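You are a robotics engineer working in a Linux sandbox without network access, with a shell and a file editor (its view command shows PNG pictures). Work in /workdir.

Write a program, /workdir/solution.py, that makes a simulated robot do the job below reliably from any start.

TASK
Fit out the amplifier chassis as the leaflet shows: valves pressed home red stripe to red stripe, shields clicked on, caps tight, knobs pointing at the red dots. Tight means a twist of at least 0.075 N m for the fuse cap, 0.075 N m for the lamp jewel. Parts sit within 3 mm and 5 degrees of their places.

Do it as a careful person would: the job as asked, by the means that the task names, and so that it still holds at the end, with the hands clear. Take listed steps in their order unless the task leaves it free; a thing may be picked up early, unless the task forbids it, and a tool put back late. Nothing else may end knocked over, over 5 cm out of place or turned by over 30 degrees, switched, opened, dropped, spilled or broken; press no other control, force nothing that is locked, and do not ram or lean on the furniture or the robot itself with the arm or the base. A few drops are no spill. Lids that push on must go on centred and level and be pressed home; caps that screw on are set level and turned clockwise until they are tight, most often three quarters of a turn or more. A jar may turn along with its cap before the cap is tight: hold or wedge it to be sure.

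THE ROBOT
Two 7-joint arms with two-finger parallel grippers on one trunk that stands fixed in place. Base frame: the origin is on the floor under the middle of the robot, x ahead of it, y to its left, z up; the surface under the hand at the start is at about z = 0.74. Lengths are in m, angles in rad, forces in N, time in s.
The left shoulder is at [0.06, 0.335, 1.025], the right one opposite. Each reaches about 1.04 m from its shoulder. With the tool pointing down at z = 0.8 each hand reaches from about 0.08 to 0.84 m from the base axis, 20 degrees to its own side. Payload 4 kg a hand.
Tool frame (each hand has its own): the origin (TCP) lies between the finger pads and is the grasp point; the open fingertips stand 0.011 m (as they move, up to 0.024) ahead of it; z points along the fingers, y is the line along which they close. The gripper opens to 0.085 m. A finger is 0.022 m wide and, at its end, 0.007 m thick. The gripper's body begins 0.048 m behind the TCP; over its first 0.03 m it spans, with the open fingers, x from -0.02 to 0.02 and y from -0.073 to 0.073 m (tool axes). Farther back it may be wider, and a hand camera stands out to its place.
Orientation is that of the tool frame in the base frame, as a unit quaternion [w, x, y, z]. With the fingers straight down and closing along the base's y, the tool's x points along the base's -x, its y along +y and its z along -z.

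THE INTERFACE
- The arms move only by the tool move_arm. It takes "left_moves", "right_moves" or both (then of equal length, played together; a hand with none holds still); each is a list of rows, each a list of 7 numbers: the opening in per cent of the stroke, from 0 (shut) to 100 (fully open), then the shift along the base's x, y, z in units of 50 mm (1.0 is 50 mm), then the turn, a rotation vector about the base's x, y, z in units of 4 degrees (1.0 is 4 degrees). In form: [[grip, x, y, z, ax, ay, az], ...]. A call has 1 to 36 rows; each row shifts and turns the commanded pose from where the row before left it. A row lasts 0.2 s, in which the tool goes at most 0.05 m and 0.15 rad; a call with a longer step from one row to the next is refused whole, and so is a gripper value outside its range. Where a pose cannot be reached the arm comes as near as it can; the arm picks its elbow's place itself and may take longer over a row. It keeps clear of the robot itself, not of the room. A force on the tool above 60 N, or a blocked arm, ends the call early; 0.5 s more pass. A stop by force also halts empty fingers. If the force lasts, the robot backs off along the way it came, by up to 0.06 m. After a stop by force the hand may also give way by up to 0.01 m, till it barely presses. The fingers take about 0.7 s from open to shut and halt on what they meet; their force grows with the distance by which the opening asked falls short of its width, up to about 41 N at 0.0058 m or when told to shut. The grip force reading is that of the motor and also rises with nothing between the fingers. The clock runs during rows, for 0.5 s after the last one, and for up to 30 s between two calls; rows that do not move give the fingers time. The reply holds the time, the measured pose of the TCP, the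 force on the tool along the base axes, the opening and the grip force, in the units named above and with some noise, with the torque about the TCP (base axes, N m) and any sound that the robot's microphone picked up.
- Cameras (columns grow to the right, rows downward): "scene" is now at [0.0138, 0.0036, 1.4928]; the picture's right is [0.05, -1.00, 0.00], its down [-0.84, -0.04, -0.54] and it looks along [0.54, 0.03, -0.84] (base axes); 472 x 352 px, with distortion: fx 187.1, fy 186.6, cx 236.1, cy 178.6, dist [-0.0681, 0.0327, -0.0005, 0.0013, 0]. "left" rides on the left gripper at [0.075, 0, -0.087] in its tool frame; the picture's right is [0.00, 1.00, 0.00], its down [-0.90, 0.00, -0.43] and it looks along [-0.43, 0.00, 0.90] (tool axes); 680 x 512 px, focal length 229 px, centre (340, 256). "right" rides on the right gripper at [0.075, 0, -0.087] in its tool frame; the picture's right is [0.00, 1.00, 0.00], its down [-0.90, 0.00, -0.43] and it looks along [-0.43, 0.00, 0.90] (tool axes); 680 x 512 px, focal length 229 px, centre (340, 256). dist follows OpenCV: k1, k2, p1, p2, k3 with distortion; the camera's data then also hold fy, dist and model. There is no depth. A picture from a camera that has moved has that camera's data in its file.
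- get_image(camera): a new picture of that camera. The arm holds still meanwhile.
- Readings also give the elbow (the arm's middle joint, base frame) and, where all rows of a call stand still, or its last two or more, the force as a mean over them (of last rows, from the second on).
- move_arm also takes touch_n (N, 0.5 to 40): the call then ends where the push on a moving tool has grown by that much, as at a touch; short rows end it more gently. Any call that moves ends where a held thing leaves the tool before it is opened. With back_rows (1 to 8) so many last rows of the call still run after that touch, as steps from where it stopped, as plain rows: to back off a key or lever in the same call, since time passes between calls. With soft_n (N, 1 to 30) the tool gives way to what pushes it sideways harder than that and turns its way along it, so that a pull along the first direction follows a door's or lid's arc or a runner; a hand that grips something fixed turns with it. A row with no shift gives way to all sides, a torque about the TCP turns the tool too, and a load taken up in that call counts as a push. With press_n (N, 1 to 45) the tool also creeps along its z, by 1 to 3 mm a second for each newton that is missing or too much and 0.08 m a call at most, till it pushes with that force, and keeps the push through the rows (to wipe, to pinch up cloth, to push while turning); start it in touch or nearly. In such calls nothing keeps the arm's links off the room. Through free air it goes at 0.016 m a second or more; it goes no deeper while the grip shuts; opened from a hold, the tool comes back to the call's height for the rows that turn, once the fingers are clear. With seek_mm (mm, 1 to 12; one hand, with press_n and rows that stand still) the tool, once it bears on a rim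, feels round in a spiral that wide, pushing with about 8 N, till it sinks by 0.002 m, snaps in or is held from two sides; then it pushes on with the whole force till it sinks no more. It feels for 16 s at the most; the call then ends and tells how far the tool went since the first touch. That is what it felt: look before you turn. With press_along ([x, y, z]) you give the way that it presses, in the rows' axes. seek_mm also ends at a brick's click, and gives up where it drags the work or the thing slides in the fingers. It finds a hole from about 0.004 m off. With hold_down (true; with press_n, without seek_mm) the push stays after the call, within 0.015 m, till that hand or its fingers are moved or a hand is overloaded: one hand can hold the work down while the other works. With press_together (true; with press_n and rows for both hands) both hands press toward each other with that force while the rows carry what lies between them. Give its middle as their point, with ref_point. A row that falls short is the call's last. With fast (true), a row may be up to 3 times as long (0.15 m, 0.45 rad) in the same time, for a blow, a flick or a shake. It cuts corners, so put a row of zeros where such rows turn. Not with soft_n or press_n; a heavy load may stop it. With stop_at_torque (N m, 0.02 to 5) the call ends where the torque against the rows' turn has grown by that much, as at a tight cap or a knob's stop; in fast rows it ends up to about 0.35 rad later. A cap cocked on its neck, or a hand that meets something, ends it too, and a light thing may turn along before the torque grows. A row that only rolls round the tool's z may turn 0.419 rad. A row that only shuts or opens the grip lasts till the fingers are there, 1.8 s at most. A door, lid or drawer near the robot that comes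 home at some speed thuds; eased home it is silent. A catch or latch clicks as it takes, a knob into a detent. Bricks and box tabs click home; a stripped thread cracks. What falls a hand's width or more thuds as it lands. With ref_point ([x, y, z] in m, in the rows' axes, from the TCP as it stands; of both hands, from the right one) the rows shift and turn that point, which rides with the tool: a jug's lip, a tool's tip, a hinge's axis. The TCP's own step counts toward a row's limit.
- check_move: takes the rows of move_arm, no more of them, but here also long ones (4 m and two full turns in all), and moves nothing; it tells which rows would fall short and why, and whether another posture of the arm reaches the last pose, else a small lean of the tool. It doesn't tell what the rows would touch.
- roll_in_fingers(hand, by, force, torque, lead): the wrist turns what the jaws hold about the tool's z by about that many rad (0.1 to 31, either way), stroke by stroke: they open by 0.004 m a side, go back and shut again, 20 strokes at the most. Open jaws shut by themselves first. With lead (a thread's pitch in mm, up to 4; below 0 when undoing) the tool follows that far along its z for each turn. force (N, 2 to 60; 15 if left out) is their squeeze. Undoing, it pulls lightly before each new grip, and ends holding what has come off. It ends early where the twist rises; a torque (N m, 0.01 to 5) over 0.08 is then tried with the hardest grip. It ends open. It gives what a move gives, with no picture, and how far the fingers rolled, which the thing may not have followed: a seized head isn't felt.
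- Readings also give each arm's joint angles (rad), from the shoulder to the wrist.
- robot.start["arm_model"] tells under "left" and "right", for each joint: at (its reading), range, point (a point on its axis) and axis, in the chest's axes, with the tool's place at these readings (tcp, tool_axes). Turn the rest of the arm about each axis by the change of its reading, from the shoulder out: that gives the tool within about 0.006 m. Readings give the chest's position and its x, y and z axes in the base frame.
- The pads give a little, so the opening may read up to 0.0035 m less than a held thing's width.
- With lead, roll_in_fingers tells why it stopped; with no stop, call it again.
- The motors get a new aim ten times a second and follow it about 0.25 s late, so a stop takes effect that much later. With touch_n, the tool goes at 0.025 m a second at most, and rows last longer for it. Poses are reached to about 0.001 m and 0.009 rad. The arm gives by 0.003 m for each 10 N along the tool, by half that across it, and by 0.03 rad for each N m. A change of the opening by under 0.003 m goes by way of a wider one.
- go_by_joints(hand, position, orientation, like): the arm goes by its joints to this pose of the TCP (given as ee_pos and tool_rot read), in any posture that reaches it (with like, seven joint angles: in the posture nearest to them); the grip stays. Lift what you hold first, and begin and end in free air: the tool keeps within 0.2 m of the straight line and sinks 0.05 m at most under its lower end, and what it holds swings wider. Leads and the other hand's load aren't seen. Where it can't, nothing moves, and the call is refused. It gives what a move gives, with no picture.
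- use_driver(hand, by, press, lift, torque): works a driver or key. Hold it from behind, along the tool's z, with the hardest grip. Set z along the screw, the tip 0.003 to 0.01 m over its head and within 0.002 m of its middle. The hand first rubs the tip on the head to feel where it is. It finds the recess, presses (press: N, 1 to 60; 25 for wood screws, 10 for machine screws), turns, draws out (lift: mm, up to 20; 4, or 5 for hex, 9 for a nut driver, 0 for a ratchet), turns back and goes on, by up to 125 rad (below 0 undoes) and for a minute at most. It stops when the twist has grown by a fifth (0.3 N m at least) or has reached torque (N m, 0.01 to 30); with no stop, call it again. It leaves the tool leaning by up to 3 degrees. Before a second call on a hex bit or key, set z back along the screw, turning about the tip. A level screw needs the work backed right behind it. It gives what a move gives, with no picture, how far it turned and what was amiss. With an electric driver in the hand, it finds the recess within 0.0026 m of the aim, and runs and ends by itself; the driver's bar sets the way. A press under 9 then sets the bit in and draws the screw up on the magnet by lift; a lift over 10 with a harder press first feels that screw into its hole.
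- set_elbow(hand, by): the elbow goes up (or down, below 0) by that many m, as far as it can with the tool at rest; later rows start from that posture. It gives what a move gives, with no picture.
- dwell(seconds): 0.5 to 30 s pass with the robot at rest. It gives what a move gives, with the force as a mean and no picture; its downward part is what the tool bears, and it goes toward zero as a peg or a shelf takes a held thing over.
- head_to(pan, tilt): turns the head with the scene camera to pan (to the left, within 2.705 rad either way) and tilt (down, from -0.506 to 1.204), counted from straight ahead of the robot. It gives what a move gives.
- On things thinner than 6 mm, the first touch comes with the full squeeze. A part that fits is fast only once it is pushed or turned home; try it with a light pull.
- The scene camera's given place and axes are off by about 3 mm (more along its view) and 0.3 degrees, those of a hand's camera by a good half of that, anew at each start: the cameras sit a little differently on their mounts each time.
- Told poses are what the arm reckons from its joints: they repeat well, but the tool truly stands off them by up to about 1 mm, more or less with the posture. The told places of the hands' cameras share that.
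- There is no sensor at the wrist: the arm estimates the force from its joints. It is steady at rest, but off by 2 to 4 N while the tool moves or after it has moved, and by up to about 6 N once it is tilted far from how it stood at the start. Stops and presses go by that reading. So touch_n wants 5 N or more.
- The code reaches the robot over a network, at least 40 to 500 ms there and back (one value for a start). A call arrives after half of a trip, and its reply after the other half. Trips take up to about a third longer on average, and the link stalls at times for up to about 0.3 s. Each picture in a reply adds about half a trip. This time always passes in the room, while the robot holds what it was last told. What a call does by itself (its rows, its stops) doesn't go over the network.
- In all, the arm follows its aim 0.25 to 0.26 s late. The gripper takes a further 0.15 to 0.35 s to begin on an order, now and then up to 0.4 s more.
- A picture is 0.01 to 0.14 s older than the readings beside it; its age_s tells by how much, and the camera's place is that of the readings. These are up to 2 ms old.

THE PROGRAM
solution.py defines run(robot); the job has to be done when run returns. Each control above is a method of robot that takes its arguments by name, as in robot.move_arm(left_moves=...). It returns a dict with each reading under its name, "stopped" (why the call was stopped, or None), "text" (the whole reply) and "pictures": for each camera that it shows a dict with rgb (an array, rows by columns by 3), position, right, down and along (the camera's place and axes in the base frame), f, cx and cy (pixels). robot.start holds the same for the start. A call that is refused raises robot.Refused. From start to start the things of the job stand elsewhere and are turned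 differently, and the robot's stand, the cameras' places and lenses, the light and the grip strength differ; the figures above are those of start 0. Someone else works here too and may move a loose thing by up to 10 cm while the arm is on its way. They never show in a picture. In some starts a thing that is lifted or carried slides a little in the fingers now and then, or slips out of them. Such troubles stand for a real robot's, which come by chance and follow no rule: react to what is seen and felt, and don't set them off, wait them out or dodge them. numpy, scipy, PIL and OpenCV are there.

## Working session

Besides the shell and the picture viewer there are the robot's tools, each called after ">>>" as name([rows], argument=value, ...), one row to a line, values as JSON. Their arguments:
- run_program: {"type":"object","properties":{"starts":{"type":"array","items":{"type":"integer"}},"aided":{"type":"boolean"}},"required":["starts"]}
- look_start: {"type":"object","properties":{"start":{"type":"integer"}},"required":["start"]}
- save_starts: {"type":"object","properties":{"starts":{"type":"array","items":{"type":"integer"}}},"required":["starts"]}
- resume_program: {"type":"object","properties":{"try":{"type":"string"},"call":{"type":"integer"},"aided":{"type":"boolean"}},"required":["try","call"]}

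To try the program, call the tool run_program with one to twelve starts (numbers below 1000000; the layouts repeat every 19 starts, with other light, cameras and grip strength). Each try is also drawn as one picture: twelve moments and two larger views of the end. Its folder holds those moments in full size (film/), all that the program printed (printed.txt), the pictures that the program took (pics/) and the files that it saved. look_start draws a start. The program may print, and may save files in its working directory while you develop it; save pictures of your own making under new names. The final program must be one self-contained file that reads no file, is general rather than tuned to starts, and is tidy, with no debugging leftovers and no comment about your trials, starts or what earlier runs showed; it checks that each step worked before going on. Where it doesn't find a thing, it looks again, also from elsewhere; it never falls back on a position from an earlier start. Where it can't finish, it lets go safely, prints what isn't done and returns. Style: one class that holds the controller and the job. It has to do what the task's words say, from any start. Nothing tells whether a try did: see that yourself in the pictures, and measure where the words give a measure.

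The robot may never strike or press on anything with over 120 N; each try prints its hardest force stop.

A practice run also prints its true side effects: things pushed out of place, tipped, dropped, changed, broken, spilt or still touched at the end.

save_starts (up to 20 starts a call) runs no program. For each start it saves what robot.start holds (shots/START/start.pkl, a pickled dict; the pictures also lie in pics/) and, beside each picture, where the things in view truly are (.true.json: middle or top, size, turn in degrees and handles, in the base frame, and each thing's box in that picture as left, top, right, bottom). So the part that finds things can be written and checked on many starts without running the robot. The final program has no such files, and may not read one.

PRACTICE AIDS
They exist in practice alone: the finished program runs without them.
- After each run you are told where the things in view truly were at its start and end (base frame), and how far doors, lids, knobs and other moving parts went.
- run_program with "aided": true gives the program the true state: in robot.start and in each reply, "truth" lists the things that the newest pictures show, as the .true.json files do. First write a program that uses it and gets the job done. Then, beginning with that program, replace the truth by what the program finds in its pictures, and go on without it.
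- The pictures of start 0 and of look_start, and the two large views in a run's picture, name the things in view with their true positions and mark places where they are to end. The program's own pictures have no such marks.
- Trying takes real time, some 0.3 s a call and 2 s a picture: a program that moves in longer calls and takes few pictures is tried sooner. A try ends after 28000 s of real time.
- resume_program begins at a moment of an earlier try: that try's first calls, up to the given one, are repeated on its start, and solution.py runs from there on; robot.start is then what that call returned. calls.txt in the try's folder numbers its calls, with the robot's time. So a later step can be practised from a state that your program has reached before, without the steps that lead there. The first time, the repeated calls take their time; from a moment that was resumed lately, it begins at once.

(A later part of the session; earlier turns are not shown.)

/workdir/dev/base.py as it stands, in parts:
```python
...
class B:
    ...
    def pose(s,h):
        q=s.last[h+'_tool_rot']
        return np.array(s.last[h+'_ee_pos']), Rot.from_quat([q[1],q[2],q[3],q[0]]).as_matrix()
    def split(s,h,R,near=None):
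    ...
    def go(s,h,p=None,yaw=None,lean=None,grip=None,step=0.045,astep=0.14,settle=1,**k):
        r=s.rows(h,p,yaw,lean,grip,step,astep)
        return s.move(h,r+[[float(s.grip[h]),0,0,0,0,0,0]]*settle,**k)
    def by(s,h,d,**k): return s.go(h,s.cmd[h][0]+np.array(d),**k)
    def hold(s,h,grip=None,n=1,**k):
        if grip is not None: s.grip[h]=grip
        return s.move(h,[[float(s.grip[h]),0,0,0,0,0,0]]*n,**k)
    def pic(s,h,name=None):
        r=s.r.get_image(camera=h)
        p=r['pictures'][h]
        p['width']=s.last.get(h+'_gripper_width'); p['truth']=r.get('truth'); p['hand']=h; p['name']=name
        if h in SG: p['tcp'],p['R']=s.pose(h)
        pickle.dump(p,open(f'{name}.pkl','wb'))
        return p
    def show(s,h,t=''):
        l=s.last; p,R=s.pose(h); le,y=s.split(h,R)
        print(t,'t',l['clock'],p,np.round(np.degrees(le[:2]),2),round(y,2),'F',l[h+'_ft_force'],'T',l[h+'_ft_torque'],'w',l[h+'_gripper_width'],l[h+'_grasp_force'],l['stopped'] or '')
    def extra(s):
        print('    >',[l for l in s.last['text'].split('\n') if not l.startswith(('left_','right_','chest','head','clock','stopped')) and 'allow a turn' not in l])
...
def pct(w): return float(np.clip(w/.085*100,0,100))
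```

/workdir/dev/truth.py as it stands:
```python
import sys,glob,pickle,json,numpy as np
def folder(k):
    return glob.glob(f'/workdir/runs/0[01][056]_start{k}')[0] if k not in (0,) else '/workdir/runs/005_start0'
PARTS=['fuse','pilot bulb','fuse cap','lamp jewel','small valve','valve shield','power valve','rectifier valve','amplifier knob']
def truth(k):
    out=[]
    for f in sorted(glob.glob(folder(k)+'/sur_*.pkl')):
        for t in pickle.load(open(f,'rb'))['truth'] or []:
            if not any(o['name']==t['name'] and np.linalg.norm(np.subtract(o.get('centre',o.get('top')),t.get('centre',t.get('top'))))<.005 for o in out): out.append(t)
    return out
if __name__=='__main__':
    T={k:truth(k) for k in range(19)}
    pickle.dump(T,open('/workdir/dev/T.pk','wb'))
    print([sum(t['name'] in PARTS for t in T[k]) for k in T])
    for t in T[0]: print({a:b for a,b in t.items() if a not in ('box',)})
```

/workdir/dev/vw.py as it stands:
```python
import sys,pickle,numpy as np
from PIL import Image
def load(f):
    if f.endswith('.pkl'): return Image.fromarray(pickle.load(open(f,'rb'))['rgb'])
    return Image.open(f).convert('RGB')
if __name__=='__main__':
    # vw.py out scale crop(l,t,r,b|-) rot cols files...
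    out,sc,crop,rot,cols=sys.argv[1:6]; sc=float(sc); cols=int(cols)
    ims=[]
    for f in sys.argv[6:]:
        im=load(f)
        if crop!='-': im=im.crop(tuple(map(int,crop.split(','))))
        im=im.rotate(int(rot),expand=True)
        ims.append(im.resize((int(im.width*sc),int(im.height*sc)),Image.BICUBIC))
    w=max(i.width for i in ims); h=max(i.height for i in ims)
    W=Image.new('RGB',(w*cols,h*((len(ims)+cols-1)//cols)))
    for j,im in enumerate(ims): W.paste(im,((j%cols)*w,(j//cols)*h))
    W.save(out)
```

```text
      OTHER amplifier knob [0.461, -0.21, 0.748] 0
   down 235.8 [ 0 -1 30] -127.0 0 0.0301 0.0  
      OTHER amplifier knob [0.461, -0.21, 0.748] 0
small valve [0.399 0.258 0.782]
   far 241.2 [  1   1 168] -32.0 0 0.0301 0.0  
   near 244.1 [ 0  1 69] -32.0 0 0.0301 0.0  
   at 246.6 [ 0  0 29] -32.0 0 0.0301 0.0  
   grip 249.1 [ 0  0 30] -32.0 0 0.0208 10.9  
   up 251.9 [ 0  1 30] -32.0 0 0.0208 10.6  
   over 254.8 [ 0  0 29] -32.0 0 0.0208 10.6  
      OTHER amplifier knob [0.461, -0.21, 0.748] 0
   back 257.8 [ 0 -1 29] -32.0 0 0.0208 10.7  
   down 263.9 [ 0 -1 29] -32.0 0 0.0301 0.0  
power valve [0.665 0.295 0.781]
   far 268.9 [  1   1 169] -53.0 0 0.0381 0.0  
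   near 271.7 [ 1  0 81] -53.0 0 0.0381 0.1  
      OTHER amplifier knob [0.461, -0.21, 0.748] 0
   at 274.3 [ 0  0 37] -53.0 0 0.0381 0.3  
      OTHER amplifier knob [0.461, -0.21, 0.748] 0
   grip 276.9 [ 0  0 37] -53.0 0 0.0285 10.5  
      OTHER amplifier knob [0.461, -0.21, 0.748] 0
   up 279.6 [ 0  1 37] -53.0 0 0.0285 9.6  
   over 283.4 [ 1  0 37] -53.0 0 0.0285 9.8  
      OTHER amplifier knob [0.461, -0.21, 0.748] 0
   back 287.2 [ 1  0 38] -53.0 0 0.0285 9.8  
   down 293.3 [ 0  0 37] -53.0 0 0.0376 0.1  
      OTHER amplifier knob [0.461, -0.21, 0.748] 0
give90 t 305.0 [0.5004 0.0007 1.0005] [-90.    -0.36] 90.23 F [3.6, -3.6, 1.8] T [0.28, -0.2, -0.38] w 0.0376 0.1 
[-0.414, 1.045, -0.714, 1.871, -1.339, 1.011, 2.721] [0.3889, 0.482, 1.239]
take t 310.2 [ 0.5    -0.0003  1.0398] [-0.16  0.  ] -90.16 F [-1.2, 0.0, 0.1] T [-0.04, -0.25, -0.09] w 0.0344 0.1 
give270 t 328.6 [0.5009 0.0008 1.0003] [-89.88   0.36] 269.89 F [5.1, -2.8, 2.9] T [0.36, -0.11, -0.57] w 0.0376 0.0 
[-0.063, 0.892, -0.155, 1.873, -1.555, 1.445, -0.386] [0.3861, 0.3561, 1.29]
take t 333.7 [ 0.4993 -0.0001  1.0404] [-0.24 -0.08] -90.32 F [-0.3, 1.0, 0.8] T [-0.23, -0.02, -0.05] w 0.0344 0.1 
give90 t 355.2 [ 0.5007 -0.0007  0.9999] [89.71 -0.27] -90.23 F [-4.1, 0.2, 1.0] T [-0.29, 0.06, -0.44] w 0.0344 0.1 
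[-0.674, 1.641, -1.527, 1.855, 0.04, 0.386, 1.613] [0.381, -0.6011, 1.0022]
take t 360.4 [0.5005 0.0008 1.0418] [ 0.16 -0.  ] 89.84 F [1.0, -0.2, -2.0] T [-0.16, 0.09, -0.04] w 0.0344 0.1 
give270 t 379.4 [ 0.5009 -0.0008  1.0003] [90. -0.] -270.0 F [-2.8, -0.6, 1.1] T [-0.17, -0.04, -0.29] w 0.0344 0.1 
[-0.503, 1.134, -0.883, 1.859, -1.216, 0.862, -0.489] [0.3889, -0.5191, 1.207]
take t 384.5 [0.5003 0.0003 1.0418] [ 0.08 -0.08] 90.0 F [0.3, 0.0, -0.9] T [-0.09, -0.03, -0.04] w 0.0344 0.1

start 27: the program ran to its end; ended at 370 s after 229 calls; force stops 5, the hardest at 60 N; side effects: none; picture: runs/013_start27/film.png
truly, at the start (base frame, m): fuse middle [0.325, 0.216, 0.76], turned -90.0 degrees; pilot bulb middle [0.262, -0.056, 0.753], turned -112.0 degrees; fuse cap middle [0.269, -0.28, 0.749], turned -83.0 degrees; lamp jewel middle [0.236, -0.143, 0.751], turned 154.0 degrees; small valve middle [0.442, 0.164, 0.782], turned -125.0 degrees; small valve middle [0.31, 0.295, 0.751], turned -156.0 degrees; small valve middle [0.384, 0.164, 0.782], turned -70.0 degrees; valve shield middle [0.516, -0.259, 0.773], turned 171.0 degrees; valve shield middle [0.501, -0.319, 0.773], turned -57.0 degrees; valve shield middle [0.464, -0.263, 0.773], turned -95.0 degrees; power valve middle [0.625, 0.238, 0.781], turned 155.0 degrees; power valve middle [0.5, 0.164, 0.787], turned -145.0 degrees; rectifier valve middle [0.442, 0.216, 0.794], turned -65.0 degrees; amplifier knob middle [0.298, -0.161, 0.748], turned -78.0 degrees; amplifier knob middle [0.446, -0.329, 0.748], turned 49.0 degrees; amplifier knob middle [0.329, -0.251, 0.748], turned -90.0 degrees
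truly, at the end (base frame, m): pilot bulb middle [0.264, -0.059, 0.753], turned -106.0 degrees; fuse cap middle [0.269, -0.28, 0.749], turned -83.0 degrees; lamp jewel middle [0.237, -0.146, 0.751], turned 156.0 degrees; small valve middle [0.441, 0.164, 0.782], turned -125.0 degrees; small valve middle [0.31, 0.295, 0.751], turned -156.0 degrees; small valve middle [0.383, 0.164, 0.782], turned -72.0 degrees; valve shield middle [0.516, -0.259, 0.773], turned 171.0 degrees; valve shield middle [0.502, -0.319, 0.773], turned -57.0 degrees; valve shield middle [0.414, -0.295, 0.754], turned -21.0 degrees; power valve middle [0.624, 0.238, 0.781], turned 155.0 degrees; power valve middle [0.499, 0.164, 0.787], turned -145.0 degrees; rectifier valve middle [0.511, 0.23, 0.778], turned -87.0 degrees; amplifier knob middle [0.298, -0.161, 0.748], turned -78.0 degrees; amplifier knob middle [0.446, -0.329, 0.748], turned 49.0 degrees; amplifier knob middle [0.329, -0.251, 0.748], turned -90.0 degrees; amplifier knob middle [0.339, -0.342, 0.748], turned -58.0 degrees
54] 89
      OTHER rectifier valve [0.511, 0.23, 0.778] 91
   grip 254.6 [ 0  1 37] 155.0 0 0.0284 10.0  
      OTHER valve shield [0.414, -0.295, 0.754] 89
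      OTHER rectifier valve [0.511, 0.23, 0.778] 91
   up 257.2 [-1  1 37] 155.0 0 0.0284 10.3  
      OTHER valve shield [0.414, -0.295, 0.754] 89
      OTHER rectifier valve [0.511, 0.23, 0.778] 91
   over 260.6 [-2  0 37] 155.0 0 0.0284 10.6  
      OTHER valve shield [0.414, -0.295, 0.754] 89
      OTHER rectifier valve [0.511, 0.23, 0.778] 91
   back 264.0 [-1  1 38] 155.0 0 0.0284 10.6  
      OTHER valve shield [0.414, -0.295, 0.754] 89
      OTHER rectifier valve [0.511, 0.23, 0.778] 91
   down 270.0 [-1  1 37] 155.0 0 0.0376 0.1  
      OTHER valve shield [0.414, -0.295, 0.754] 89
      OTHER rectifier valve [0.511, 0.23, 0.778] 91
give90 t 281.0 [0.5007 0.0002 1.0005] [-89.94   0.27] 89.89 F [1.8, -1.3, 0.7] T [0.18, -0.28, 0.26] w 0.0373 0.0 
[-0.367, 1.012, -0.637, 1.862, -1.365, 1.077, 2.717] [0.3889, 0.4642, 1.2508]
take t 285.4 [ 0.4839 -0.0536  1.0873] [0.89 0.13] -84.16 F [-0.1, 1.1, -0.3] T [-0.15, -0.28, -0.12] w 0.0344 0.0 stopped in row 3 (right hand): the arm was blocked; the commanded pose is now the measured one
give270 t 302.8 [0.5012 0.0006 0.9998] [-90.23  -0.36] 270.46 F [2.6, -1.7, -0.6] T [-0.02, -0.24, 0.14] w 0.0376 0.1 
[-0.03, 0.894, -0.106, 1.88, -1.581, 1.484, -0.374] [0.3867, 0.3449, 1.289]
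take t 307.1 [ 0.476  -0.0618  1.0993] [ 0.33 -0.15] -85.22 F [-2.1, 2.7, 0.0] T [-0.33, -0.42, -0.04] w 0.0344 0.0 stopped in row 2 (right hand): the force on the tool passed its limit at 60 N (the readings are from after the stop); the commanded pose is now the measured one
give90 t 327.7 [ 0.5004 -0.0002  0.9998] [90.    0.36] -89.77 F [-1.5, -0.4, -3.6] T [0.49, -0.28, -0.52] w 0.0344 0.0 
[-0.66, 1.792, -1.689, 1.85, 0.55, 0.447, 1.169] [0.378, -0.592, 0.938]
take t 332.1 [0.4915 0.0297 1.1122] [-0.17 -0.48] 88.54 F [0.8, -2.2, 0.7] T [0.26, 0.07, 0.08] w 0.0344 0.1 stopped in row 2 (left hand): the arm was blocked (hand on something outside); the commanded pose is now the measured one
give270 t 349.6 [ 0.5011 -0.0006  1.0001] [90. -0.] -270.0 F [0.7, 0.5, -1.3] T [0.16, -0.31, -0.15] w 0.0344 0.0 
[-0.632, 1.381, -1.227, 1.855, -0.817, 0.545, -0.775] [0.3871, -0.581, 1.111]
take t 354.7 [0.4824 0.0401 1.1112] [ 0.56 -0.41] 88.54 F [0.7, -1.3, 2.3] T [0.23, 0.09, 0.06] w 0.0344 0.1 stopped in row 2 (left hand): the arm was blocked; the commanded pose is now the measured one

start 28: the program ran to its end; ended at 432 s after 248 calls; force stops 1, the hardest at 60 N; side effects: none; picture: runs/013_start28/film.png
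truly, at the start (base frame, m): fuse middle [0.388, 0.293, 0.76], turned -97.0 degrees; pilot bulb middle [0.329, 0.013, 0.753], turned -54.0 degrees; fuse cap middle [0.337, -0.081, 0.749], turned 1.0 degrees; lamp jewel middle [0.369, -0.312, 0.751], turned -39.0 degrees; small valve middle [0.498, 0.227, 0.782], turned -132.0 degrees; small valve middle [0.447, 0.286, 0.782], turned -37.0 degrees; small valve middle [0.435, 0.2, 0.769], turned -18.0 degrees; valve shield middle [0.61, -0.212, 0.773], turned -90.0 degrees; valve shield middle [0.769, -0.286, 0.773], turned -120.0 degrees; valve shield middle [0.558, -0.225, 0.773], turned -93.0 degrees; power valve middle [0.694, 0.276, 0.781], turned -116.0 degrees; power valve middle [0.556, 0.22, 0.787], turned -152.0 degrees; rectifier valve middle [0.504, 0.279, 0.794], turned -72.0 degrees; amplifier knob middle [0.384, -0.098, 0.748], turned -56.0 degrees; amplifier knob middle [0.495, -0.308, 0.748], turned 7.0 degrees; amplifier knob middle [0.33, -0.151, 0.748], turned -19.0 degrees
truly, at the end (base frame, m): fuse cap middle [0.337, -0.082, 0.749], turned 2.0 degrees; lamp jewel middle [0.369, -0.313, 0.751], turned -41.0 degrees; small valve middle [0.498, 0.228, 0.782], turned -132.0 degrees; small valve middle [0.447, 0.286, 0.782], turned -37.0 degrees; small valve middle [0.435, 0.199, 0.769], turned -18.0 degrees; valve shield middle [0.61, -0.212, 0.773], turned -90.0 degrees; valve shield middle [0.772, -0.296, 0.754], turned -167.0 degrees; valve shield middle [0.558, -0.226, 0.773], turned -93.0 degrees; power valve middle [0.693, 0.276, 0.781], turned -116.0 degrees; power valve middle [0.556, 0.22, 0.787], turned -152.0 degrees; rectifier valve middle [0.504, 0.279, 0.794], turned -72.0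 degrees; amplifier knob middle [0.385, -0.098, 0.748], turned -56.0 degrees; amplifier knob middle [0.495, -0.308, 0.748], turned 7.0 degrees; amplifier knob middle [0.33, -0.151, 0.748], turned -19.0 degrees; amplifier knob middle [0.411, -0.304, 0.748], turned 177.0 degrees; tuning button middle [0.377, -0.445, 0.744], turned -102.0 degrees
81.0 [ 0  0 37] -116.0 0 0.0277 9.4  
      OTHER valve shield [0.772, -0.296, 0.754] 89
   up 283.9 [ 1 -1 38] -116.0 0 0.0277 10.3  
      OTHER valve shield [0.772, -0.296, 0.754] 89
   over 287.3 [-1  0 37] -116.0 0 0.0277 9.6  
      OTHER valve shield [0.772, -0.296, 0.754] 89
   back 290.8 [ 0  0 37] -116.0 0 0.0277 9.3  
      OTHER valve shield [0.772, -0.296, 0.754] 89
   down 297.1 [ 0  0 38] -116.0 0 0.0374 0.0  
      OTHER valve shield [0.772, -0.296, 0.754] 89
small valve [0.435 0.2   0.769]
   far 302.4 [  0   0 181] -18.0 0 0.0296 0.1  
      OTHER valve shield [0.772, -0.296, 0.754] 89
   near 305.4 [-1  0 69] -18.0 0 0.0296 0.0  
      OTHER valve shield [0.772, -0.296, 0.754] 89
   at 307.8 [-1 -1 29] -18.0 0 0.0296 0.1  
      OTHER valve shield [0.772, -0.296, 0.754] 89
   grip 310.2 [-1 -1 29] -18.0 1 0.0207 13.1  
      OTHER valve shield [0.772, -0.296, 0.754] 89
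   up 313.2 [-1  0 29] -18.0 1 0.0207 13.1  
      OTHER valve shield [0.772, -0.296, 0.754] 89
   over 316.1 [-1  0 29] -18.0 1 0.0207 12.6  
      OTHER valve shield [0.772, -0.296, 0.754] 89
   back 318.9 [ 0  0 29] -18.0 1 0.0207 13.0  
      OTHER valve shield [0.772, -0.296, 0.754] 89
   down 325.4 [ 0  0 29] -18.0 0 0.03 0.1  
      OTHER valve shield [0.772, -0.296, 0.754] 89
give90 t 336.8 [0.5004 0.0001 1.0007] [-90.06  -0.45] 90.23 F [-4.0, 2.6, -0.5] T [-0.09, -0.18, 0.58] w 0.03 0.1 
[-0.295, 0.969, -0.513, 1.876, -1.436, 1.176, 2.758] [0.388, 0.4361, 1.266]
take t 341.7 [0.4993 0.0002 1.0406] [-0.16  0.16] -90.0 F [1.8, 2.1, -0.2] T [-0.24, 0.41, 0.05] w 0.0339 0.0 
give270 t 360.3 [0.5    0.0001 1.0004] [-90.     0.54] 270.0 F [-2.5, 2.6, -2.1] T [-0.5, -0.24, 0.34] w 0.03 0.1 
[0.035, 0.883, -0.014, 1.878, -1.602, 1.546, -0.387] [0.3852, 0.324, 1.292]
take t 365.5 [0.4994 0.0002 1.0409] [0. 0.] -90.0 F [0.4, 2.1, 0.4] T [-0.2, 0.22, -0.09] w 0.0339 0.0 
give90 t 387.4 [ 0.5007 -0.0009  1.0009] [90. -0.] -90.0 F [3.1, 1.2, -0.9] T [0.09, 0.1, 0.51] w 0.0339 0.2 
[-0.581, 1.251, -1.063, 1.859, -1.059, 0.695, 2.557] [0.388, -0.555, 1.1619]
take t 392.5 [ 0.4988 -0.0003  1.042 ] [-0.08  0.08] 90.08 F [1.2, -0.8, -0.7] T [-0.1, 0.19, -0.18] w 0.0339 0.0 
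give270 t 411.2 [ 0.5007 -0.0007  1.0007] [89.89  0.36] -270.11 F [1.4, 3.3, -3.0] T [0.42, 0.23, 0.19] w 0.0339 0.0 
[-0.19, 0.923, -0.349, 1.869, -1.487, 1.304, -0.394] [0.3869, -0.3989, 1.28]
take t 416.1 [ 0.4991 -0.0005  1.0416] [-0.08  0.08] 90.16 F [-0.4, -0.4, -1.0] T [-0.03, -0.01, -0.02] w 0.0339 0.1

start 29: the program ran to its end; ended at 354 s after 267 calls; force stops 1, the hardest at 60 N; side effects: none; picture: runs/013_start29/film.png
truly, at the start (base frame, m): fuse middle [0.425, 0.266, 0.76], turned -90.0 degrees; pilot bulb middle [0.37, -0.126, 0.753], turned -5.0 degrees; fuse cap middle [0.405, -0.141, 0.749], turned 2.0 degrees; lamp jewel middle [0.344, 0.092, 0.751], turned 53.0 degrees; small valve middle [0.542, 0.214, 0.782], turned -125.0 degrees; small valve middle [0.45, 0.313, 0.769], turned 72.0 degrees; small valve middle [0.411, 0.136, 0.75], turned -4.0 degrees; valve shield middle [0.66, -0.237, 0.773], turned -91.0 degrees; valve shield middle [0.707, -0.26, 0.773], turned -81.0 degrees; valve shield middle [0.583, -0.222, 0.773], turned -103.0 degrees; power valve middle [0.606, 0.324, 0.781], turned 153.0 degrees; power valve middle [0.6, 0.214, 0.787], turned -145.0 degrees; rectifier valve middle [0.542, 0.266, 0.794], turned -65.0 degrees; amplifier knob middle [0.473, -0.23, 0.748], turned -121.0 degrees; amplifier knob middle [0.522, -0.306, 0.748], turned 138.0 degrees; amplifier knob middle [0.426, -0.25, 0.748], turned -118.0 degrees
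truly, at the end (base frame, m): pilot bulb middle [0.37, -0.127, 0.753], turned -5.0 degrees; fuse cap middle [0.406, -0.14, 0.749], turned 2.0 degrees; lamp jewel middle [0.345, 0.092, 0.751], turned 53.0 degrees; small valve middle [0.542, 0.214, 0.782], turned -124.0 degrees; small valve middle [0.45, 0.313, 0.769], turned 75.0 degrees; small valve middle [0.411, 0.136, 0.75], turned -4.0 degrees; valve shield middle [0.66, -0.237, 0.773], turned -94.0 degrees; valve shield middle [0.707, -0.259, 0.773], turned -80.0 degrees; valve shield middle [0.584, -0.224, 0.773], turned -104.0 degrees; power valve middle [0.606, 0.324, 0.781], turned 153.0 degrees; power valve middle [0.6, 0.214, 0.787], turned -145.0 degrees; rectifier valve middle [0.542, 0.266, 0.794], turned -65.0 degrees; amplifier knob middle [0.473, -0.231, 0.748], turned -121.0 degrees; amplifier knob middle [0.522, -0.306, 0.748], turned 138.0 degrees; amplifier knob middle [0.426, -0.25, 0.748], turned -118.0 degrees; amplifier knob middle [0.38, -0.318, 0.748], turned 51.0 degrees
.1  
   back 187.9 [ 0  0 28] -125.0 0 0.0209 15.6  
   down 192.7 [ 0  0 29] -124.0 0 0.0295 0.0  
power valve [0.606 0.324 0.781]
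   far 195.9 [ -1  -1 169] 153.0 0 0.0377 0.1  
   near 197.8 [-1  0 81] 153.0 0 0.0377 0.0  
   at 199.4 [-1 -1 37] 153.0 0 0.0377 0.0  
   grip 200.9 [ 0  0 37] 153.0 0 0.0281 16.1  
   up 202.9 [ 0  1 38] 153.0 0 0.0281 16.3  
   over 206.2 [-1  0 38] 153.0 0 0.0281 15.8  
   back 209.5 [ 0  0 38] 153.0 0 0.0281 15.1  
   down 214.3 [-1  0 38] 153.0 0 0.0379 0.1  
small valve [0.45  0.313 0.769]
   far 219.0 [  0   0 182] 72.0 0 0.03 0.2  
   near 221.1 [ 0  0 68] 72.0 0 0.03 0.1  
   at 222.7 [ 0  0 29] 72.0 0 0.03 0.0  
   grip 224.2 [ 0  1 29] 72.0 0 0.0209 16.5  
   up 226.4 [ 0 -1 29] 72.0 0 0.0209 15.6  
   over 229.1 [ 0 -1 29] 72.0 0 0.0209 16.5  
   back 231.7 [ 0  0 28] 72.0 0 0.0209 16.1  
   down 236.7 [ 0  0 31] 75.0 0 0.0295 0.0  
lamp jewel [0.344 0.092 0.751]
   far 240.7 [ -1   0 199] 53.0 0 0.0295 0.0  
   near 243.3 [ 0  1 51] 53.0 0 0.0295 0.0  
   at 244.6 [ 0  0 17] 53.0 0 0.0295 0.0  
   grip 246.7 [ 0  0 17] 53.0 0 0.0192 12.7  
   up 249.0 [ 0  0 16] 53.0 0 0.0192 12.2  
   over 250.9 [-1  0 16] 53.0 0 0.0192 12.6  
   back 252.7 [ 0  0 17] 53.0 0 0.0192 12.3  
   down 257.8 [-1 -1 17] 53.0 0 0.03 0.1  
give90 t 268.4 [0.5007 0.0004 1.0004] [-89.94   0.09] 89.77 F [0.8, 1.2, 1.9] T [0.3, 0.02, 0.2] w 0.03 0.0 
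[-0.354, 1.004, -0.614, 1.864, -1.377, 1.096, 2.731] [0.3887, 0.4591, 1.254]
take t 272.6 [ 0.4999 -0.0007  1.0399] [ 0.   -0.16] -90.0 F [-0.8, 0.4, 0.8] T [-0.15, -0.06, 0.13] w 0.0343 0.2 
give270 t 288.9 [0.5005 0.0013 1.0004] [-90.    -0.18] 270.23 F [-1.0, -0.5, 2.1] T [0.17, -0.23, 0.34] w 0.03 0.1 
[-0.023, 0.885, -0.094, 1.881, -1.58, 1.487, -0.377] [0.3852, 0.343, 1.2919]
take t 293.2 [ 0.4992 -0.0009  1.0402] [-0.   -0.16] -90.16 F [0.1, 2.3, 2.1] T [-0.2, 0.1, 0.07] w 0.0343 0.1 
give90 t 313.2 [ 0.5006 -0.0016  1.0002] [90.06 -0.09] -90.11 F [-0.5, 2.3, -0.1] T [-0.02, 0.46, -0.14] w 0.0343 0.0 
[-0.501, 1.134, -0.878, 1.861, -1.223, 0.869, 2.66] [0.3889, -0.519, 1.207]
take t 319.0 [0.5    0.0002 1.0423] [ 0.16 -0.  ] 89.92 F [0.3, 1.8, -0.9] T [-0.1, 0.12, 0.15] w 0.0341 0.1 
give270 t 336.1 [ 0.5006 -0.0011  0.9999] [89.94  0.09] -270.0 F [0.9, 1.0, 1.9] T [-0.28, 0.37, 0.38] w 0.0343 0.0 
[-0.138, 0.908, -0.267, 1.874, -1.518, 1.363, -0.382] [0.3869, -0.3809, 1.2848]
take t 340.5 [0.4989 0.0004 1.0424] [-0.16  0.  ] 89.68 F [0.5, 3.5, 0.1] T [-0.55, 0.05, -0.09] w 0.0341 0.1

start 30: the program ran to its end; ended at 291 s after 210 calls; force stops 1, the hardest at 60 N; side effects: none; picture: runs/013_start30/film.png
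truly, at the start (base frame, m): pilot bulb middle [0.614, 0.24, 0.753], turned 65.0 degrees; fuse cap middle [0.285, -0.188, 0.749], turned -68.0 degrees; lamp jewel middle [0.317, -0.265, 0.751], turned -30.0 degrees; small valve middle [0.439, 0.178, 0.782], turned -129.0 degrees; small valve middle [0.41, 0.31, 0.757], turned -110.0 degrees; small valve middle [0.381, 0.182, 0.782], turned -74.0 degrees; valve shield middle [0.558, -0.25, 0.773], turned -91.0 degrees; valve shield middle [0.501, -0.329, 0.773], turned 94.0 degrees; valve shield middle [0.507, -0.277, 0.773], turned 4.0 degrees; power valve middle [0.662, 0.234, 0.781], turned 40.0 degrees; power valve middle [0.497, 0.173, 0.787], turned -149.0 degrees; rectifier valve middle [0.443, 0.23, 0.794], turned -69.0 degrees; amplifier knob middle [0.342, -0.195, 0.748], turned -22.0 degrees; amplifier knob middle [0.342, -0.335, 0.748], turned -105.0 degrees; amplifier knob middle [0.376, -0.262, 0.748], turned 20.0 degrees; amplifier knob middle [0.442, -0.347, 0.748], turned -119.0 degrees
truly, at the end (base frame, m): fuse cap middle [0.285, -0.188, 0.749], turned -69.0 degrees; lamp jewel middle [0.317, -0.265, 0.751], turned -30.0 degrees; small valve middle [0.439, 0.178, 0.782], turned -129.0 degrees; small valve middle [0.41, 0.31, 0.757], turned -110.0 degrees; small valve middle [0.381, 0.182, 0.782], turned -75.0 degrees; valve shield middle [0.558, -0.25, 0.773], turned -91.0 degrees; valve shield middle [0.501, -0.33, 0.773], turned 95.0 degrees; valve shield middle [0.507, -0.277, 0.773], turned 4.0 degrees; power valve middle [0.662, 0.234, 0.781], turned 40.0 degrees; power valve middle [0.497, 0.174, 0.787], turned -149.0 degrees; rectifier valve middle [0.442, 0.23, 0.794], turned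 -69.0 degrees; amplifier knob middle [0.342, -0.196, 0.748], turned -21.0 degrees; amplifier knob middle [0.342, -0.335, 0.748], turned -105.0 degrees; amplifier knob middle [0.376, -0.262, 0.748], turned 20.0 degrees; amplifier knob middle [0.442, -0.347, 0.748], turned -119.0 degrees; tuning button middle [0.327, -0.442, 0.744], turned -80.0 degrees
ack 124.3 [ 0  0 30] -129.0 1 0.0205 7.5  
   down 129.7 [ 0  0 30] -129.0 0 0.0299 0.0  
small valve [0.381 0.182 0.782]
   far 132.9 [  0  -1 168] -74.0 0 0.0299 0.1  
   near 134.9 [ 0 -1 69] -74.0 0 0.0299 0.1  
   at 136.4 [ 0  0 29] -74.0 0 0.0299 0.1  
   grip 138.0 [-1  0 29] -74.0 0 0.0209 7.6  
   up 140.2 [-1  0 29] -74.0 0 0.0209 7.6  
   over 142.4 [-1  0 28] -74.0 0 0.0209 7.8  
   back 144.5 [-1  0 29] -74.0 0 0.0209 7.6  
   down 150.0 [ 0  0 30] -75.0 0 0.0299 0.1  
power valve [0.662 0.234 0.781]
   far 154.4 [  0   0 169] 40.0 0 0.0372 0.0  
   near 156.3 [ 1  0 81] 40.0 0 0.0372 0.0  
   at 157.9 [ 1  0 37] 40.0 0 0.0372 0.0  
   grip 159.5 [ 1  1 37] 40.0 0 0.0275 7.5  
   up 161.5 [ 0  1 37] 40.0 0 0.0275 7.3  
   over 164.3 [ 0  0 37] 40.0 0 0.0275 7.5  
   back 167.0 [ 0  0 37] 40.0 0 0.0275 7.3  
   down 171.7 [ 1  0 37] 40.0 0 0.0372 0.1  
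pilot bulb [0.614 0.24  0.753]
   far 176.2 [  0  -1 198] 65.0 0 0.0191 0.1  
   near 178.8 [ 0 -1 54] 65.0 0 0.0191 0.1  
   at 180.2 [ 0 -1 27] 65.0 0 0.0191 0.0  
   grip 181.9 [ 0 -1 26] 65.0 2 0.0099 15.2  
   up 184.3 [-1 -1 26] 65.0 2 0.0099 15.7  
   over 187.1 [ 0  0 26] 65.0 2 0.0099 16.0  
   back 189.8 [ 0  0 26] 65.0 2 0.0099 15.6  
   down 195.0 [ 0 -1 27] 64.0 0 0.0187 0.2  
give90 t 206.3 [0.5007 0.0011 1.001 ] [-90.     0.36] 89.77 F [1.0, 1.9, -0.3] T [0.15, 0.16, -0.12] w 0.0187 0.1 
[-0.335, 0.99, -0.578, 1.864, -1.391, 1.127, 2.728] [0.388, 0.4508, 1.2591]
take t 210.7 [ 0.4998 -0.0003  1.0408] [0.   0.16] -90.16 F [0.1, 2.8, -0.8] T [-0.32, -0.02, -0.14] w 0.0341 0.2 
give270 t 227.0 [0.5008 0.0016 1.0004] [-89.94  -0.09] 270.11 F [-0.4, 1.4, 2.7] T [0.53, 0.19, -0.15] w 0.0187 0.1 
[0.005, 0.881, -0.052, 1.881, -1.592, 1.515, -0.38] [0.3841, 0.3338, 1.2929]
take t 232.8 [0.5004 0.     1.041 ] [ 0.16 -0.  ] -90.08 F [-1.2, 2.3, -1.0] T [-0.18, -0.29, -0.08] w 0.0341 0.0 
give90 t 252.0 [ 0.5015 -0.0002  1.0004] [90.    0.36] -89.77 F [-1.1, 1.6, -3.6] T [0.85, -0.53, -0.35] w 0.0341 0.1 
[-0.459, 1.094, -0.805, 1.855, -1.269, 0.937, 2.681] [0.39, -0.5011, 1.2218]
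take t 256.2 [0.499  0.0004 1.0422] [ 0.   -0.16] 90.32 F [2.2, 1.5, 0.4] T [-0.16, 0.5, 0.14] w 0.0341 0.1 
give270 t 272.6 [ 0.5017 -0.0001  1.001 ] [90.    0.18] -270.0 F [-0.6, 0.0, -5.3] T [1.3, -0.45, -0.27] w 0.0341 0.0 
[-0.098, 0.901, -0.211, 1.869, -1.538, 1.407, -0.387] [0.3868, -0.368, 1.2869]
take t 276.9 [0.4997 0.001  1.0424] [-0.    0.16] 90.16 F [1.3, 0.3, -1.3] T [-0.04, 0.26, 0.17] w 0.0341 0.0
```

```bash
cd /workdir
python3 - <<'E'
import re,glob
for k in range(19,31):
    L=open(f'/workdir/runs/013_start{k}/printed.txt').read().split('\n'); print(k,L[0]); ref=None
    for l in L:
        if not l.startswith(' ') : name=l[:45]; ref=None
        m=re.match(r'\s+(far|near|at|grip|up|over|back|down) ([\d.]+) \[([^\]]*)\] (\S+) (\S+) (\S+) (\S+) (.*)',l)
        if 'MOVED' in l or 'unseen' in l: print('   ',name,l[:110])
        if m:
            v=list(map(int,m[3].split()))
            if m[1]=='grip': ref=v
            if m[8].strip() or (ref and (max(abs(a-b) for a,b in zip(v,ref))>2 or int(m[5])>2)):
                print('   ',name,l[:150]); ref=v if ref else None
E
```

```text
19 layout 0 [0.516 0.006 0.   ]
    lamp jewel [ 0.387 -0.133  0.751]    down 82.7 [-1  4 17] 7.0 0 0.0283 0.0  
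20 layout 1 [0.51  0.048 0.   ]
    rectifier valve [0.53  0.311 0.794]    up 139.4 [ -1  -1 136] -74.0 0 0.0324 0.0 stopped in row 5 (left hand): the held thing left the tool; the commanded pose is now the  
    rectifier valve [0.53  0.311 0.794]    over 141.7 [-264  -72  136] -74.0 0 0.0324 0.1  
    rectifier valve [0.53  0.311 0.794]    back 144.0 [ -1  -1 134] -74.0 0 0.0324 0.1  
    rectifier valve [0.53  0.311 0.794]    down 148.2 [-2  5 62] -74.0 0 0.0446 0.1  
21 layout 2 [ 0.416 -0.002  0.   ]
22 layout 3 [ 0.458 -0.052  0.   ]
23 layout 4 [0.458 0.    0.   ]
24 layout 5 [ 0.516 -0.004  0.   ]
25 layout 6 [ 0.468 -0.002  0.   ]
    amplifier knob [ 0.469 -0.221  0.748]    up 139.3 [-1  0 22] -119.0 1 0.0203 8.3  
26 layout 7 [0.462 0.    0.   ]
27 layout 8 [ 0.414 -0.05   0.   ]
    valve shield [ 0.464 -0.263  0.773]    over 49.0 [-215  -92  158] 171.0 0 0.0239 0.1 stopped in row 7 (right hand): the held thing left the tool; the commanded pose is now the ['heard: t
    valve shield [ 0.464 -0.263  0.773]    back 51.7 [-40  32 157] 171.0 0 0.0239 0.1  
    valve shield [ 0.464 -0.263  0.773]    down 57.8 [-40  32  34] 171.0 0 0.0367 0.1  
    fuse cap [ 0.269 -0.28   0.749]    up 125.1 [ -2   1 181] -83.0 0 0.0144 0.0  
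    fuse cap [ 0.269 -0.28   0.749]    over 127.8 [  50 -243  182] -83.0 0 0.0144 0.1  
    fuse cap [ 0.269 -0.28   0.749]    back 130.6 [ -2   0 181] -83.0 0 0.0144 0.0  
    fuse cap [ 0.269 -0.28   0.749]    down 136.4 [ 2 -1 35] -83.0 0 0.0272 0.1  
    rectifier valve [0.442 0.216 0.794]    up 155.4 [-69  15 154] -87.0 91 0.0317 0.0 stopped in row 5 (left hand): the held thing left the tool; the commanded pose is now the  
    rectifier valve [0.442 0.216 0.794]    over 158.6 [-146  281  153] -87.0 91 0.0317 0.0  
    rectifier valve [0.442 0.216 0.794]    back 161.5 [-68  14 152] -87.0 91 0.0317 0.1  
    rectifier valve [0.442 0.216 0.794]    down 167.5 [-69  14  58] -87.0 91 0.0448 0.1  
28 layout 9 [0.518 0.    0.   ]
    valve shield [ 0.769 -0.286  0.773]    at 41.3 [-6 -3 53] -120.0 0 0.0374 0.1 stopped in row 4 (right hand): the force on the tool passed its limit at 60 N (the reading 
    valve shield [ 0.769 -0.286  0.773]    over 50.7 [-32   0  39] -137.0 55 0.0285 16.3  
    valve shield [ 0.769 -0.286  0.773]    back 54.8 [-32   1  39] -137.0 55 0.0285 16.4  
    valve shield [ 0.769 -0.286  0.773]    down 61.3 [-22  -9  75] -167.0 90 0.0371 0.1  
29 layout 10 [ 0.514 -0.002  0.   ]
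    valve shield [ 0.583 -0.222  0.773]    up 56.8 [ -1   0 158] -104.0 0 0.0235 0.0 stopped in row 6 (right hand): the held thing left the tool; the commanded pose is now the 
    valve shield [ 0.583 -0.222  0.773]    over 59.0 [-233  -93  157] -104.0 0 0.0235 0.0  
    valve shield [ 0.583 -0.222  0.773]    back 61.3 [  0   1 158] -104.0 0 0.0235 0.1  
    valve shield [ 0.583 -0.222  0.773]    down 65.8 [ 1 -6 55] -104.0 1 0.0367 0.0  
    fuse cap [ 0.405 -0.141  0.749]    at 93.2 [ 1  0 26] 2.0 0 0.0269 0.2 stopped in row 3 (right hand): the force on the tool passed its limit at 60 N (the reading 
30 layout 11 [ 0.47  -0.048  0.   ]
    valve shield [ 0.501 -0.33   0.773]    up 14.8 [-1  0 40] 97.0 0 0.0279 9.7  
    amplifier knob [ 0.342 -0.195  0.748]    at 53.4 [-1  1 27] -22.0 0 0.0304 0.1 stopped in row 3 (right hand): the force on the tool passed its limit at 60 N (the reading 
```

```bash
cd /workdir; python3 dev/vw.py v/a.png 2 - 0 2 shots/8/pics/*scene.png shots/18/pics/*scene.png; ls runs/013_start28/film
```

```text
00_0s.png
01_24s.png
02_47s.png
03_72s.png
04_96s.png
05_121s.png
06_146s.png
07_183s.png
08_230s.png
09_288s.png
10_360s.png
11_432s.png
```

View /workdir/v/a.png

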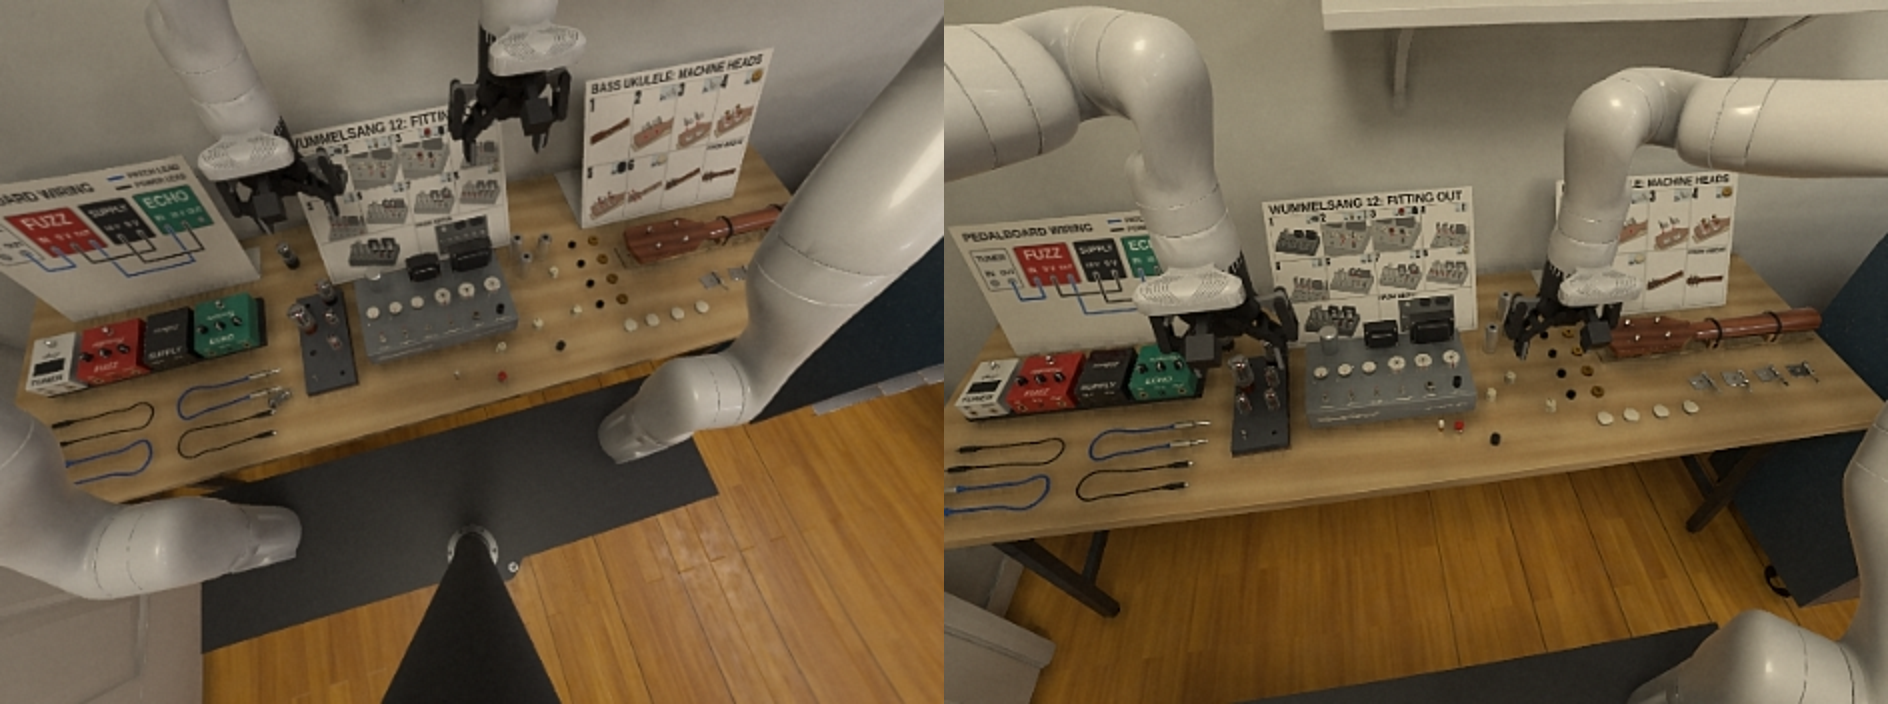

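```bash
cd /workdir; grep -A8 "^fuse cap" runs/013_start27/printed.txt | grep -v OTHER | head -8 | cut -c1-120; cat > dev/e10.py <<'E'
import sys; sys.path.insert(0,'/workdir/dev')
from base import *
def run(robot):
    b=B(robot); f=open('log.txt','w'); sys.stdout=f
    b.go('right',[.45,-.05,.98],-90,grip=pct(.03))
    b.go('left',[.45,.25,1.1],270); b.go('left',[.45,.17,1.13],270,lean=[-1.57-.3,0,0],grip=100,settle=3); b.show('left')
    for k,y in enumerate((0,-90,-180,-270)):
        b.go('right',None,y,settle=2); p=b.pic('left',f'hand{k}'); pickle.dump(b.pose('right'),open(f'hand{k}.pk','wb'))
    b.go('right',[.45,-.05,1.08],-180,settle=2); b.pic('left',f'hand4'); pickle.dump(b.pose('right'),open(f'hand4.pk','wb'))
    b.go('right',[.35,-.45,1.05],-60)
    for k,(p,l) in enumerate([((.45,.1,1.15),-1.7),((.5,-.1,1.15),-1.7),((.55,.15,1.0),-1.3)]):
        b.go('left',p,270,lean=[-.6,l,0],settle=2); b.show('left'); b.pic('left',f'room{k}')
    b.go('left',[.35,.45,1.05],270)
    for k,(pan,tilt) in enumerate([(0,.3),(-.4,.3),(0,.7)]):
        robot.head_to(pan=pan,tilt=tilt); b.pic('scene',f'head{k}')
    h='left'; b.go(h,[.476,.275,.96],19,grip=pct(.045)); b.go(h,[.476,.275,.836],step=.02); b.hold(h,0,5); b.show(h); b.extra(); b.by(h,[0,0,.02]); b.show(h); b.by(h,[0,0,-.02]);b.hold(h,pct(.045),2); b.by(h,[0,0,.1])
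    b.go(h,[.413,.23,.94],14,grip=pct(.03)); b.go(h,[.413,.23,.811],step=.02); b.hold(h,0,5); b.show(h); b.extra(); b.hold(h,pct(.03),2); b.by(h,[0,0,.1])
    b.go(h,[.331,.006,.9],14,grip=pct(.02)); b.go(h,[.331,.006,.78],step=.02); b.hold(h,0,5); b.show(h); b.extra(); b.hold(h,pct(.02),2); b.by(h,[0,0,.1])
    f.flush()
E
cp dev/e10.py solution.py
```

```text
fuse cap [ 0.269 -0.28   0.749]
   far 114.3 [ -1  -1 200] -83.0 0 0.0272 0.1  
   near 118.5 [ 1  0 50] -83.0 0 0.0272 0.0  
   at 120.1 [ 1  0 50] -83.0 0 0.0272 0.1  
   grip 122.3 [ 1  0 50] -83.0 0 0.0144 0.1  
```

>>> run_program(starts=[0,19], aided=true)

```text
start 0: the program ran to its end; ended at 92 s after 44 calls; force stops 0; side effects: none; picture: runs/014_start0/film.png
truly, at the start (base frame, m): fuse middle [0.36, 0.288, 0.76], turned -96.0 degrees; pilot bulb middle [0.331, 0.006, 0.753], turned -172.0 degrees; fuse cap middle [0.329, -0.244, 0.749], turned -155.0 degrees; lamp jewel middle [0.387, -0.133, 0.751], turned 12.0 degrees; small valve middle [0.471, 0.223, 0.782], turned -131.0 degrees; small valve middle [0.419, 0.281, 0.782], turned -36.0 degrees; small valve middle [0.413, 0.23, 0.782], turned -76.0 degrees; valve shield middle [0.728, -0.268, 0.773], turned -94.0 degrees; valve shield middle [0.617, -0.303, 0.773], turned 28.0 degrees; valve shield middle [0.612, -0.249, 0.773], turned 105.0 degrees; power valve middle [0.65, 0.306, 0.781], turned -165.0 degrees; power valve middle [0.528, 0.217, 0.787], turned -151.0 degrees; rectifier valve middle [0.476, 0.275, 0.794], turned -71.0 degrees; amplifier knob middle [0.489, -0.204, 0.748], turned -55.0 degrees; amplifier knob middle [0.534, -0.195, 0.748], turned -132.0 degrees; amplifier knob middle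 [0.422, -0.249, 0.748], turned -169.0 degrees
truly, at the end (base frame, m): fuse cap middle [0.329, -0.244, 0.749], turned -155.0 degrees; lamp jewel middle [0.387, -0.133, 0.751], turned 12.0 degrees; small valve middle [0.47, 0.223, 0.782], turned -131.0 degrees; small valve middle [0.419, 0.281, 0.782], turned -36.0 degrees; small valve middle [0.412, 0.23, 0.782], turned -77.0 degrees; valve shield middle [0.728, -0.268, 0.773], turned -94.0 degrees; valve shield middle [0.617, -0.303, 0.773], turned 28.0 degrees; valve shield middle [0.612, -0.249, 0.773], turned 105.0 degrees; power valve middle [0.65, 0.306, 0.781], turned -165.0 degrees; power valve middle [0.528, 0.217, 0.787], turned -151.0 degrees; rectifier valve middle [0.476, 0.274, 0.794], turned -71.0 degrees; amplifier knob middle [0.489, -0.204, 0.748], turned -55.0 degrees; amplifier knob middle [0.534, -0.195, 0.748], turned -132.0 degrees; amplifier knob middle [0.422, -0.249, 0.748], turned -169.0 degrees; amplifier knob middle [0.4, -0.175, 0.748], turned 20.0 degrees; amplifier chassis middle [0.52, 0.0, 0.799], turned -90.0 degrees

start 19: the program ran to its end; ended at 96 s after 46 calls; force stops 0; side effects: none; picture: runs/014_start19/film.png
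truly, at the start (base frame, m): fuse middle [0.36, 0.288, 0.76], turned -96.0 degrees; pilot bulb middle [0.331, 0.006, 0.753], turned -172.0 degrees; fuse cap middle [0.329, -0.244, 0.749], turned -155.0 degrees; lamp jewel middle [0.387, -0.133, 0.751], turned 12.0 degrees; small valve middle [0.471, 0.223, 0.782], turned -131.0 degrees; small valve middle [0.419, 0.281, 0.782], turned -36.0 degrees; small valve middle [0.413, 0.23, 0.782], turned -76.0 degrees; valve shield middle [0.728, -0.268, 0.773], turned -94.0 degrees; valve shield middle [0.617, -0.303, 0.773], turned 28.0 degrees; valve shield middle [0.612, -0.249, 0.773], turned 105.0 degrees; power valve middle [0.65, 0.306, 0.781], turned -165.0 degrees; power valve middle [0.528, 0.217, 0.787], turned -151.0 degrees; rectifier valve middle [0.476, 0.275, 0.794], turned -71.0 degrees; amplifier knob middle [0.489, -0.204, 0.748], turned -55.0 degrees; amplifier knob middle [0.534, -0.195, 0.748], turned -132.0 degrees; amplifier knob middle [0.422, -0.249, 0.748], turned -169.0 degrees
truly, at the end (base frame, m): fuse cap middle [0.329, -0.244, 0.749], turned -155.0 degrees; lamp jewel middle [0.387, -0.133, 0.751], turned 12.0 degrees; small valve middle [0.471, 0.223, 0.782], turned -131.0 degrees; small valve middle [0.419, 0.281, 0.782], turned -36.0 degrees; small valve middle [0.414, 0.23, 0.782], turned -77.0 degrees; valve shield middle [0.728, -0.268, 0.773], turned -94.0 degrees; valve shield middle [0.617, -0.303, 0.773], turned 28.0 degrees; valve shield middle [0.612, -0.249, 0.773], turned 105.0 degrees; power valve middle [0.65, 0.306, 0.781], turned -165.0 degrees; power valve middle [0.528, 0.217, 0.787], turned -151.0 degrees; rectifier valve middle [0.477, 0.275, 0.794], turned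 -71.0 degrees; amplifier knob middle [0.489, -0.204, 0.748], turned -55.0 degrees; amplifier knob middle [0.534, -0.195, 0.748], turned -132.0 degrees; amplifier knob middle [0.422, -0.249, 0.748], turned -169.0 degrees; amplifier knob middle [0.4, -0.175, 0.748], turned 20.0 degrees; amplifier chassis middle [0.52, 0.0, 0.799], turned -90.0 degrees
```

```bash
cd /workdir; cut -c1-200 runs/014_start*/log.txt | grep -v "> \[\]"; python3 dev/vw.py v/a.png 1 - 0 3 runs/014_start0/hand{0,1,2,3,4}.pkl runs/014_start0/room{0,1,2}.pkl runs/014_start0/head0.pkl
```

```text
 t 15.2 [0.4485 0.1712 1.1291] [-107.02    0.29] 269.59 F [0.4, -1.1, 0.4] T [-0.41, 0.19, 0.22] w 0.0852 0.1 
 t 42.7 [0.4487 0.1314 1.1395] [-65.85 -55.11] 269.78 F [-1.9, -4.3, 2.0] T [-0.21, 0.17, 0.87] w 0.0852 0.1 
 t 44.5 [0.4485 0.1286 1.1401] [-65.64 -55.71] 269.89 F [-1.2, -2.9, 2.7] T [0.05, 0.29, 0.57] w 0.0852 0.0 
 t 47.1 [0.458  0.1304 1.1311] [-63.48 -56.55] 269.67 F [-0.6, -4.0, 1.0] T [-0.29, 0.07, 0.75] w 0.0852 0.1 
 t 67.4 [0.4756 0.2752 0.8374] [-0.25  0.04] 110.68 F [0.2, -1.9, 0.7] T [0.04, -0.15, 0.01] w 0.0352 40.9 
 t 68.5 [0.4757 0.2751 0.8565] [-0.25  0.04] 110.68 F [-1.5, -1.2, 0.3] T [0.02, -0.34, -0.14] w 0.0352 40.6 
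 t 79.0 [0.4122 0.2294 0.8117] [-0.07 -0.09] 106.51 F [-1.4, -0.8, 2.5] T [-0.06, -0.48, -0.15] w 0.0208 40.8 
 t 89.1 [0.3315 0.0065 0.7801] [ 0.05 -0.25] 77.09 F [-0.5, -2.4, 1.0] T [0.29, -0.14, 0.12] w 0.01 41.0 
 t 14.7 [0.4502 0.1698 1.1303] [-107.14   -0.  ] 270.0 F [4.5, 1.3, -3.8] T [-0.71, -0.12, -0.67] w 0.0853 0.1 
 t 38.7 [0.4498 0.1296 1.1424] [-65.68 -55.11] 270.11 F [3.2, -1.0, -2.9] T [-0.49, -0.04, -0.33] w 0.0853 0.1 
 t 39.8 [0.4506 0.1277 1.1427] [-65.82 -55.42] 269.78 F [3.0, -0.5, -4.4] T [-0.71, -0.27, -0.27] w 0.0853 0.0 
 t 42.3 [0.4651 0.1304 1.1249] [-61.65 -57.69] -90.22 F [5.1, -2.1, -2.6] T [-0.25, -0.02, -0.34] w 0.0853 0.1 
 t 73.5 [0.4761 0.2753 0.836 ] [-2.45 -2.75] 107.5 F [1.4, 1.3, 1.9] T [-0.24, 0.12, 0.17] w 0.0356 21.4 
 t 74.5 [0.4758 0.2754 0.8558] [-2.45 -2.75] 107.5 F [0.9, 0.8, -0.1] T [-0.3, 0.26, 0.05] w 0.0356 20.2 
 t 83.8 [0.4131 0.2299 0.811 ] [-2.57 -2.66] 106.03 F [3.5, 0.3, 1.3] T [-0.08, 0.63, 0.19] w 0.0213 21.1 
 t 93.4 [0.3304 0.0058 0.7798] [-1.64 -2.  ] 75.78 F [0.5, -0.1, 2.4] T [-0.08, 0.24, 0.13] w 0.0099 21.0 
```

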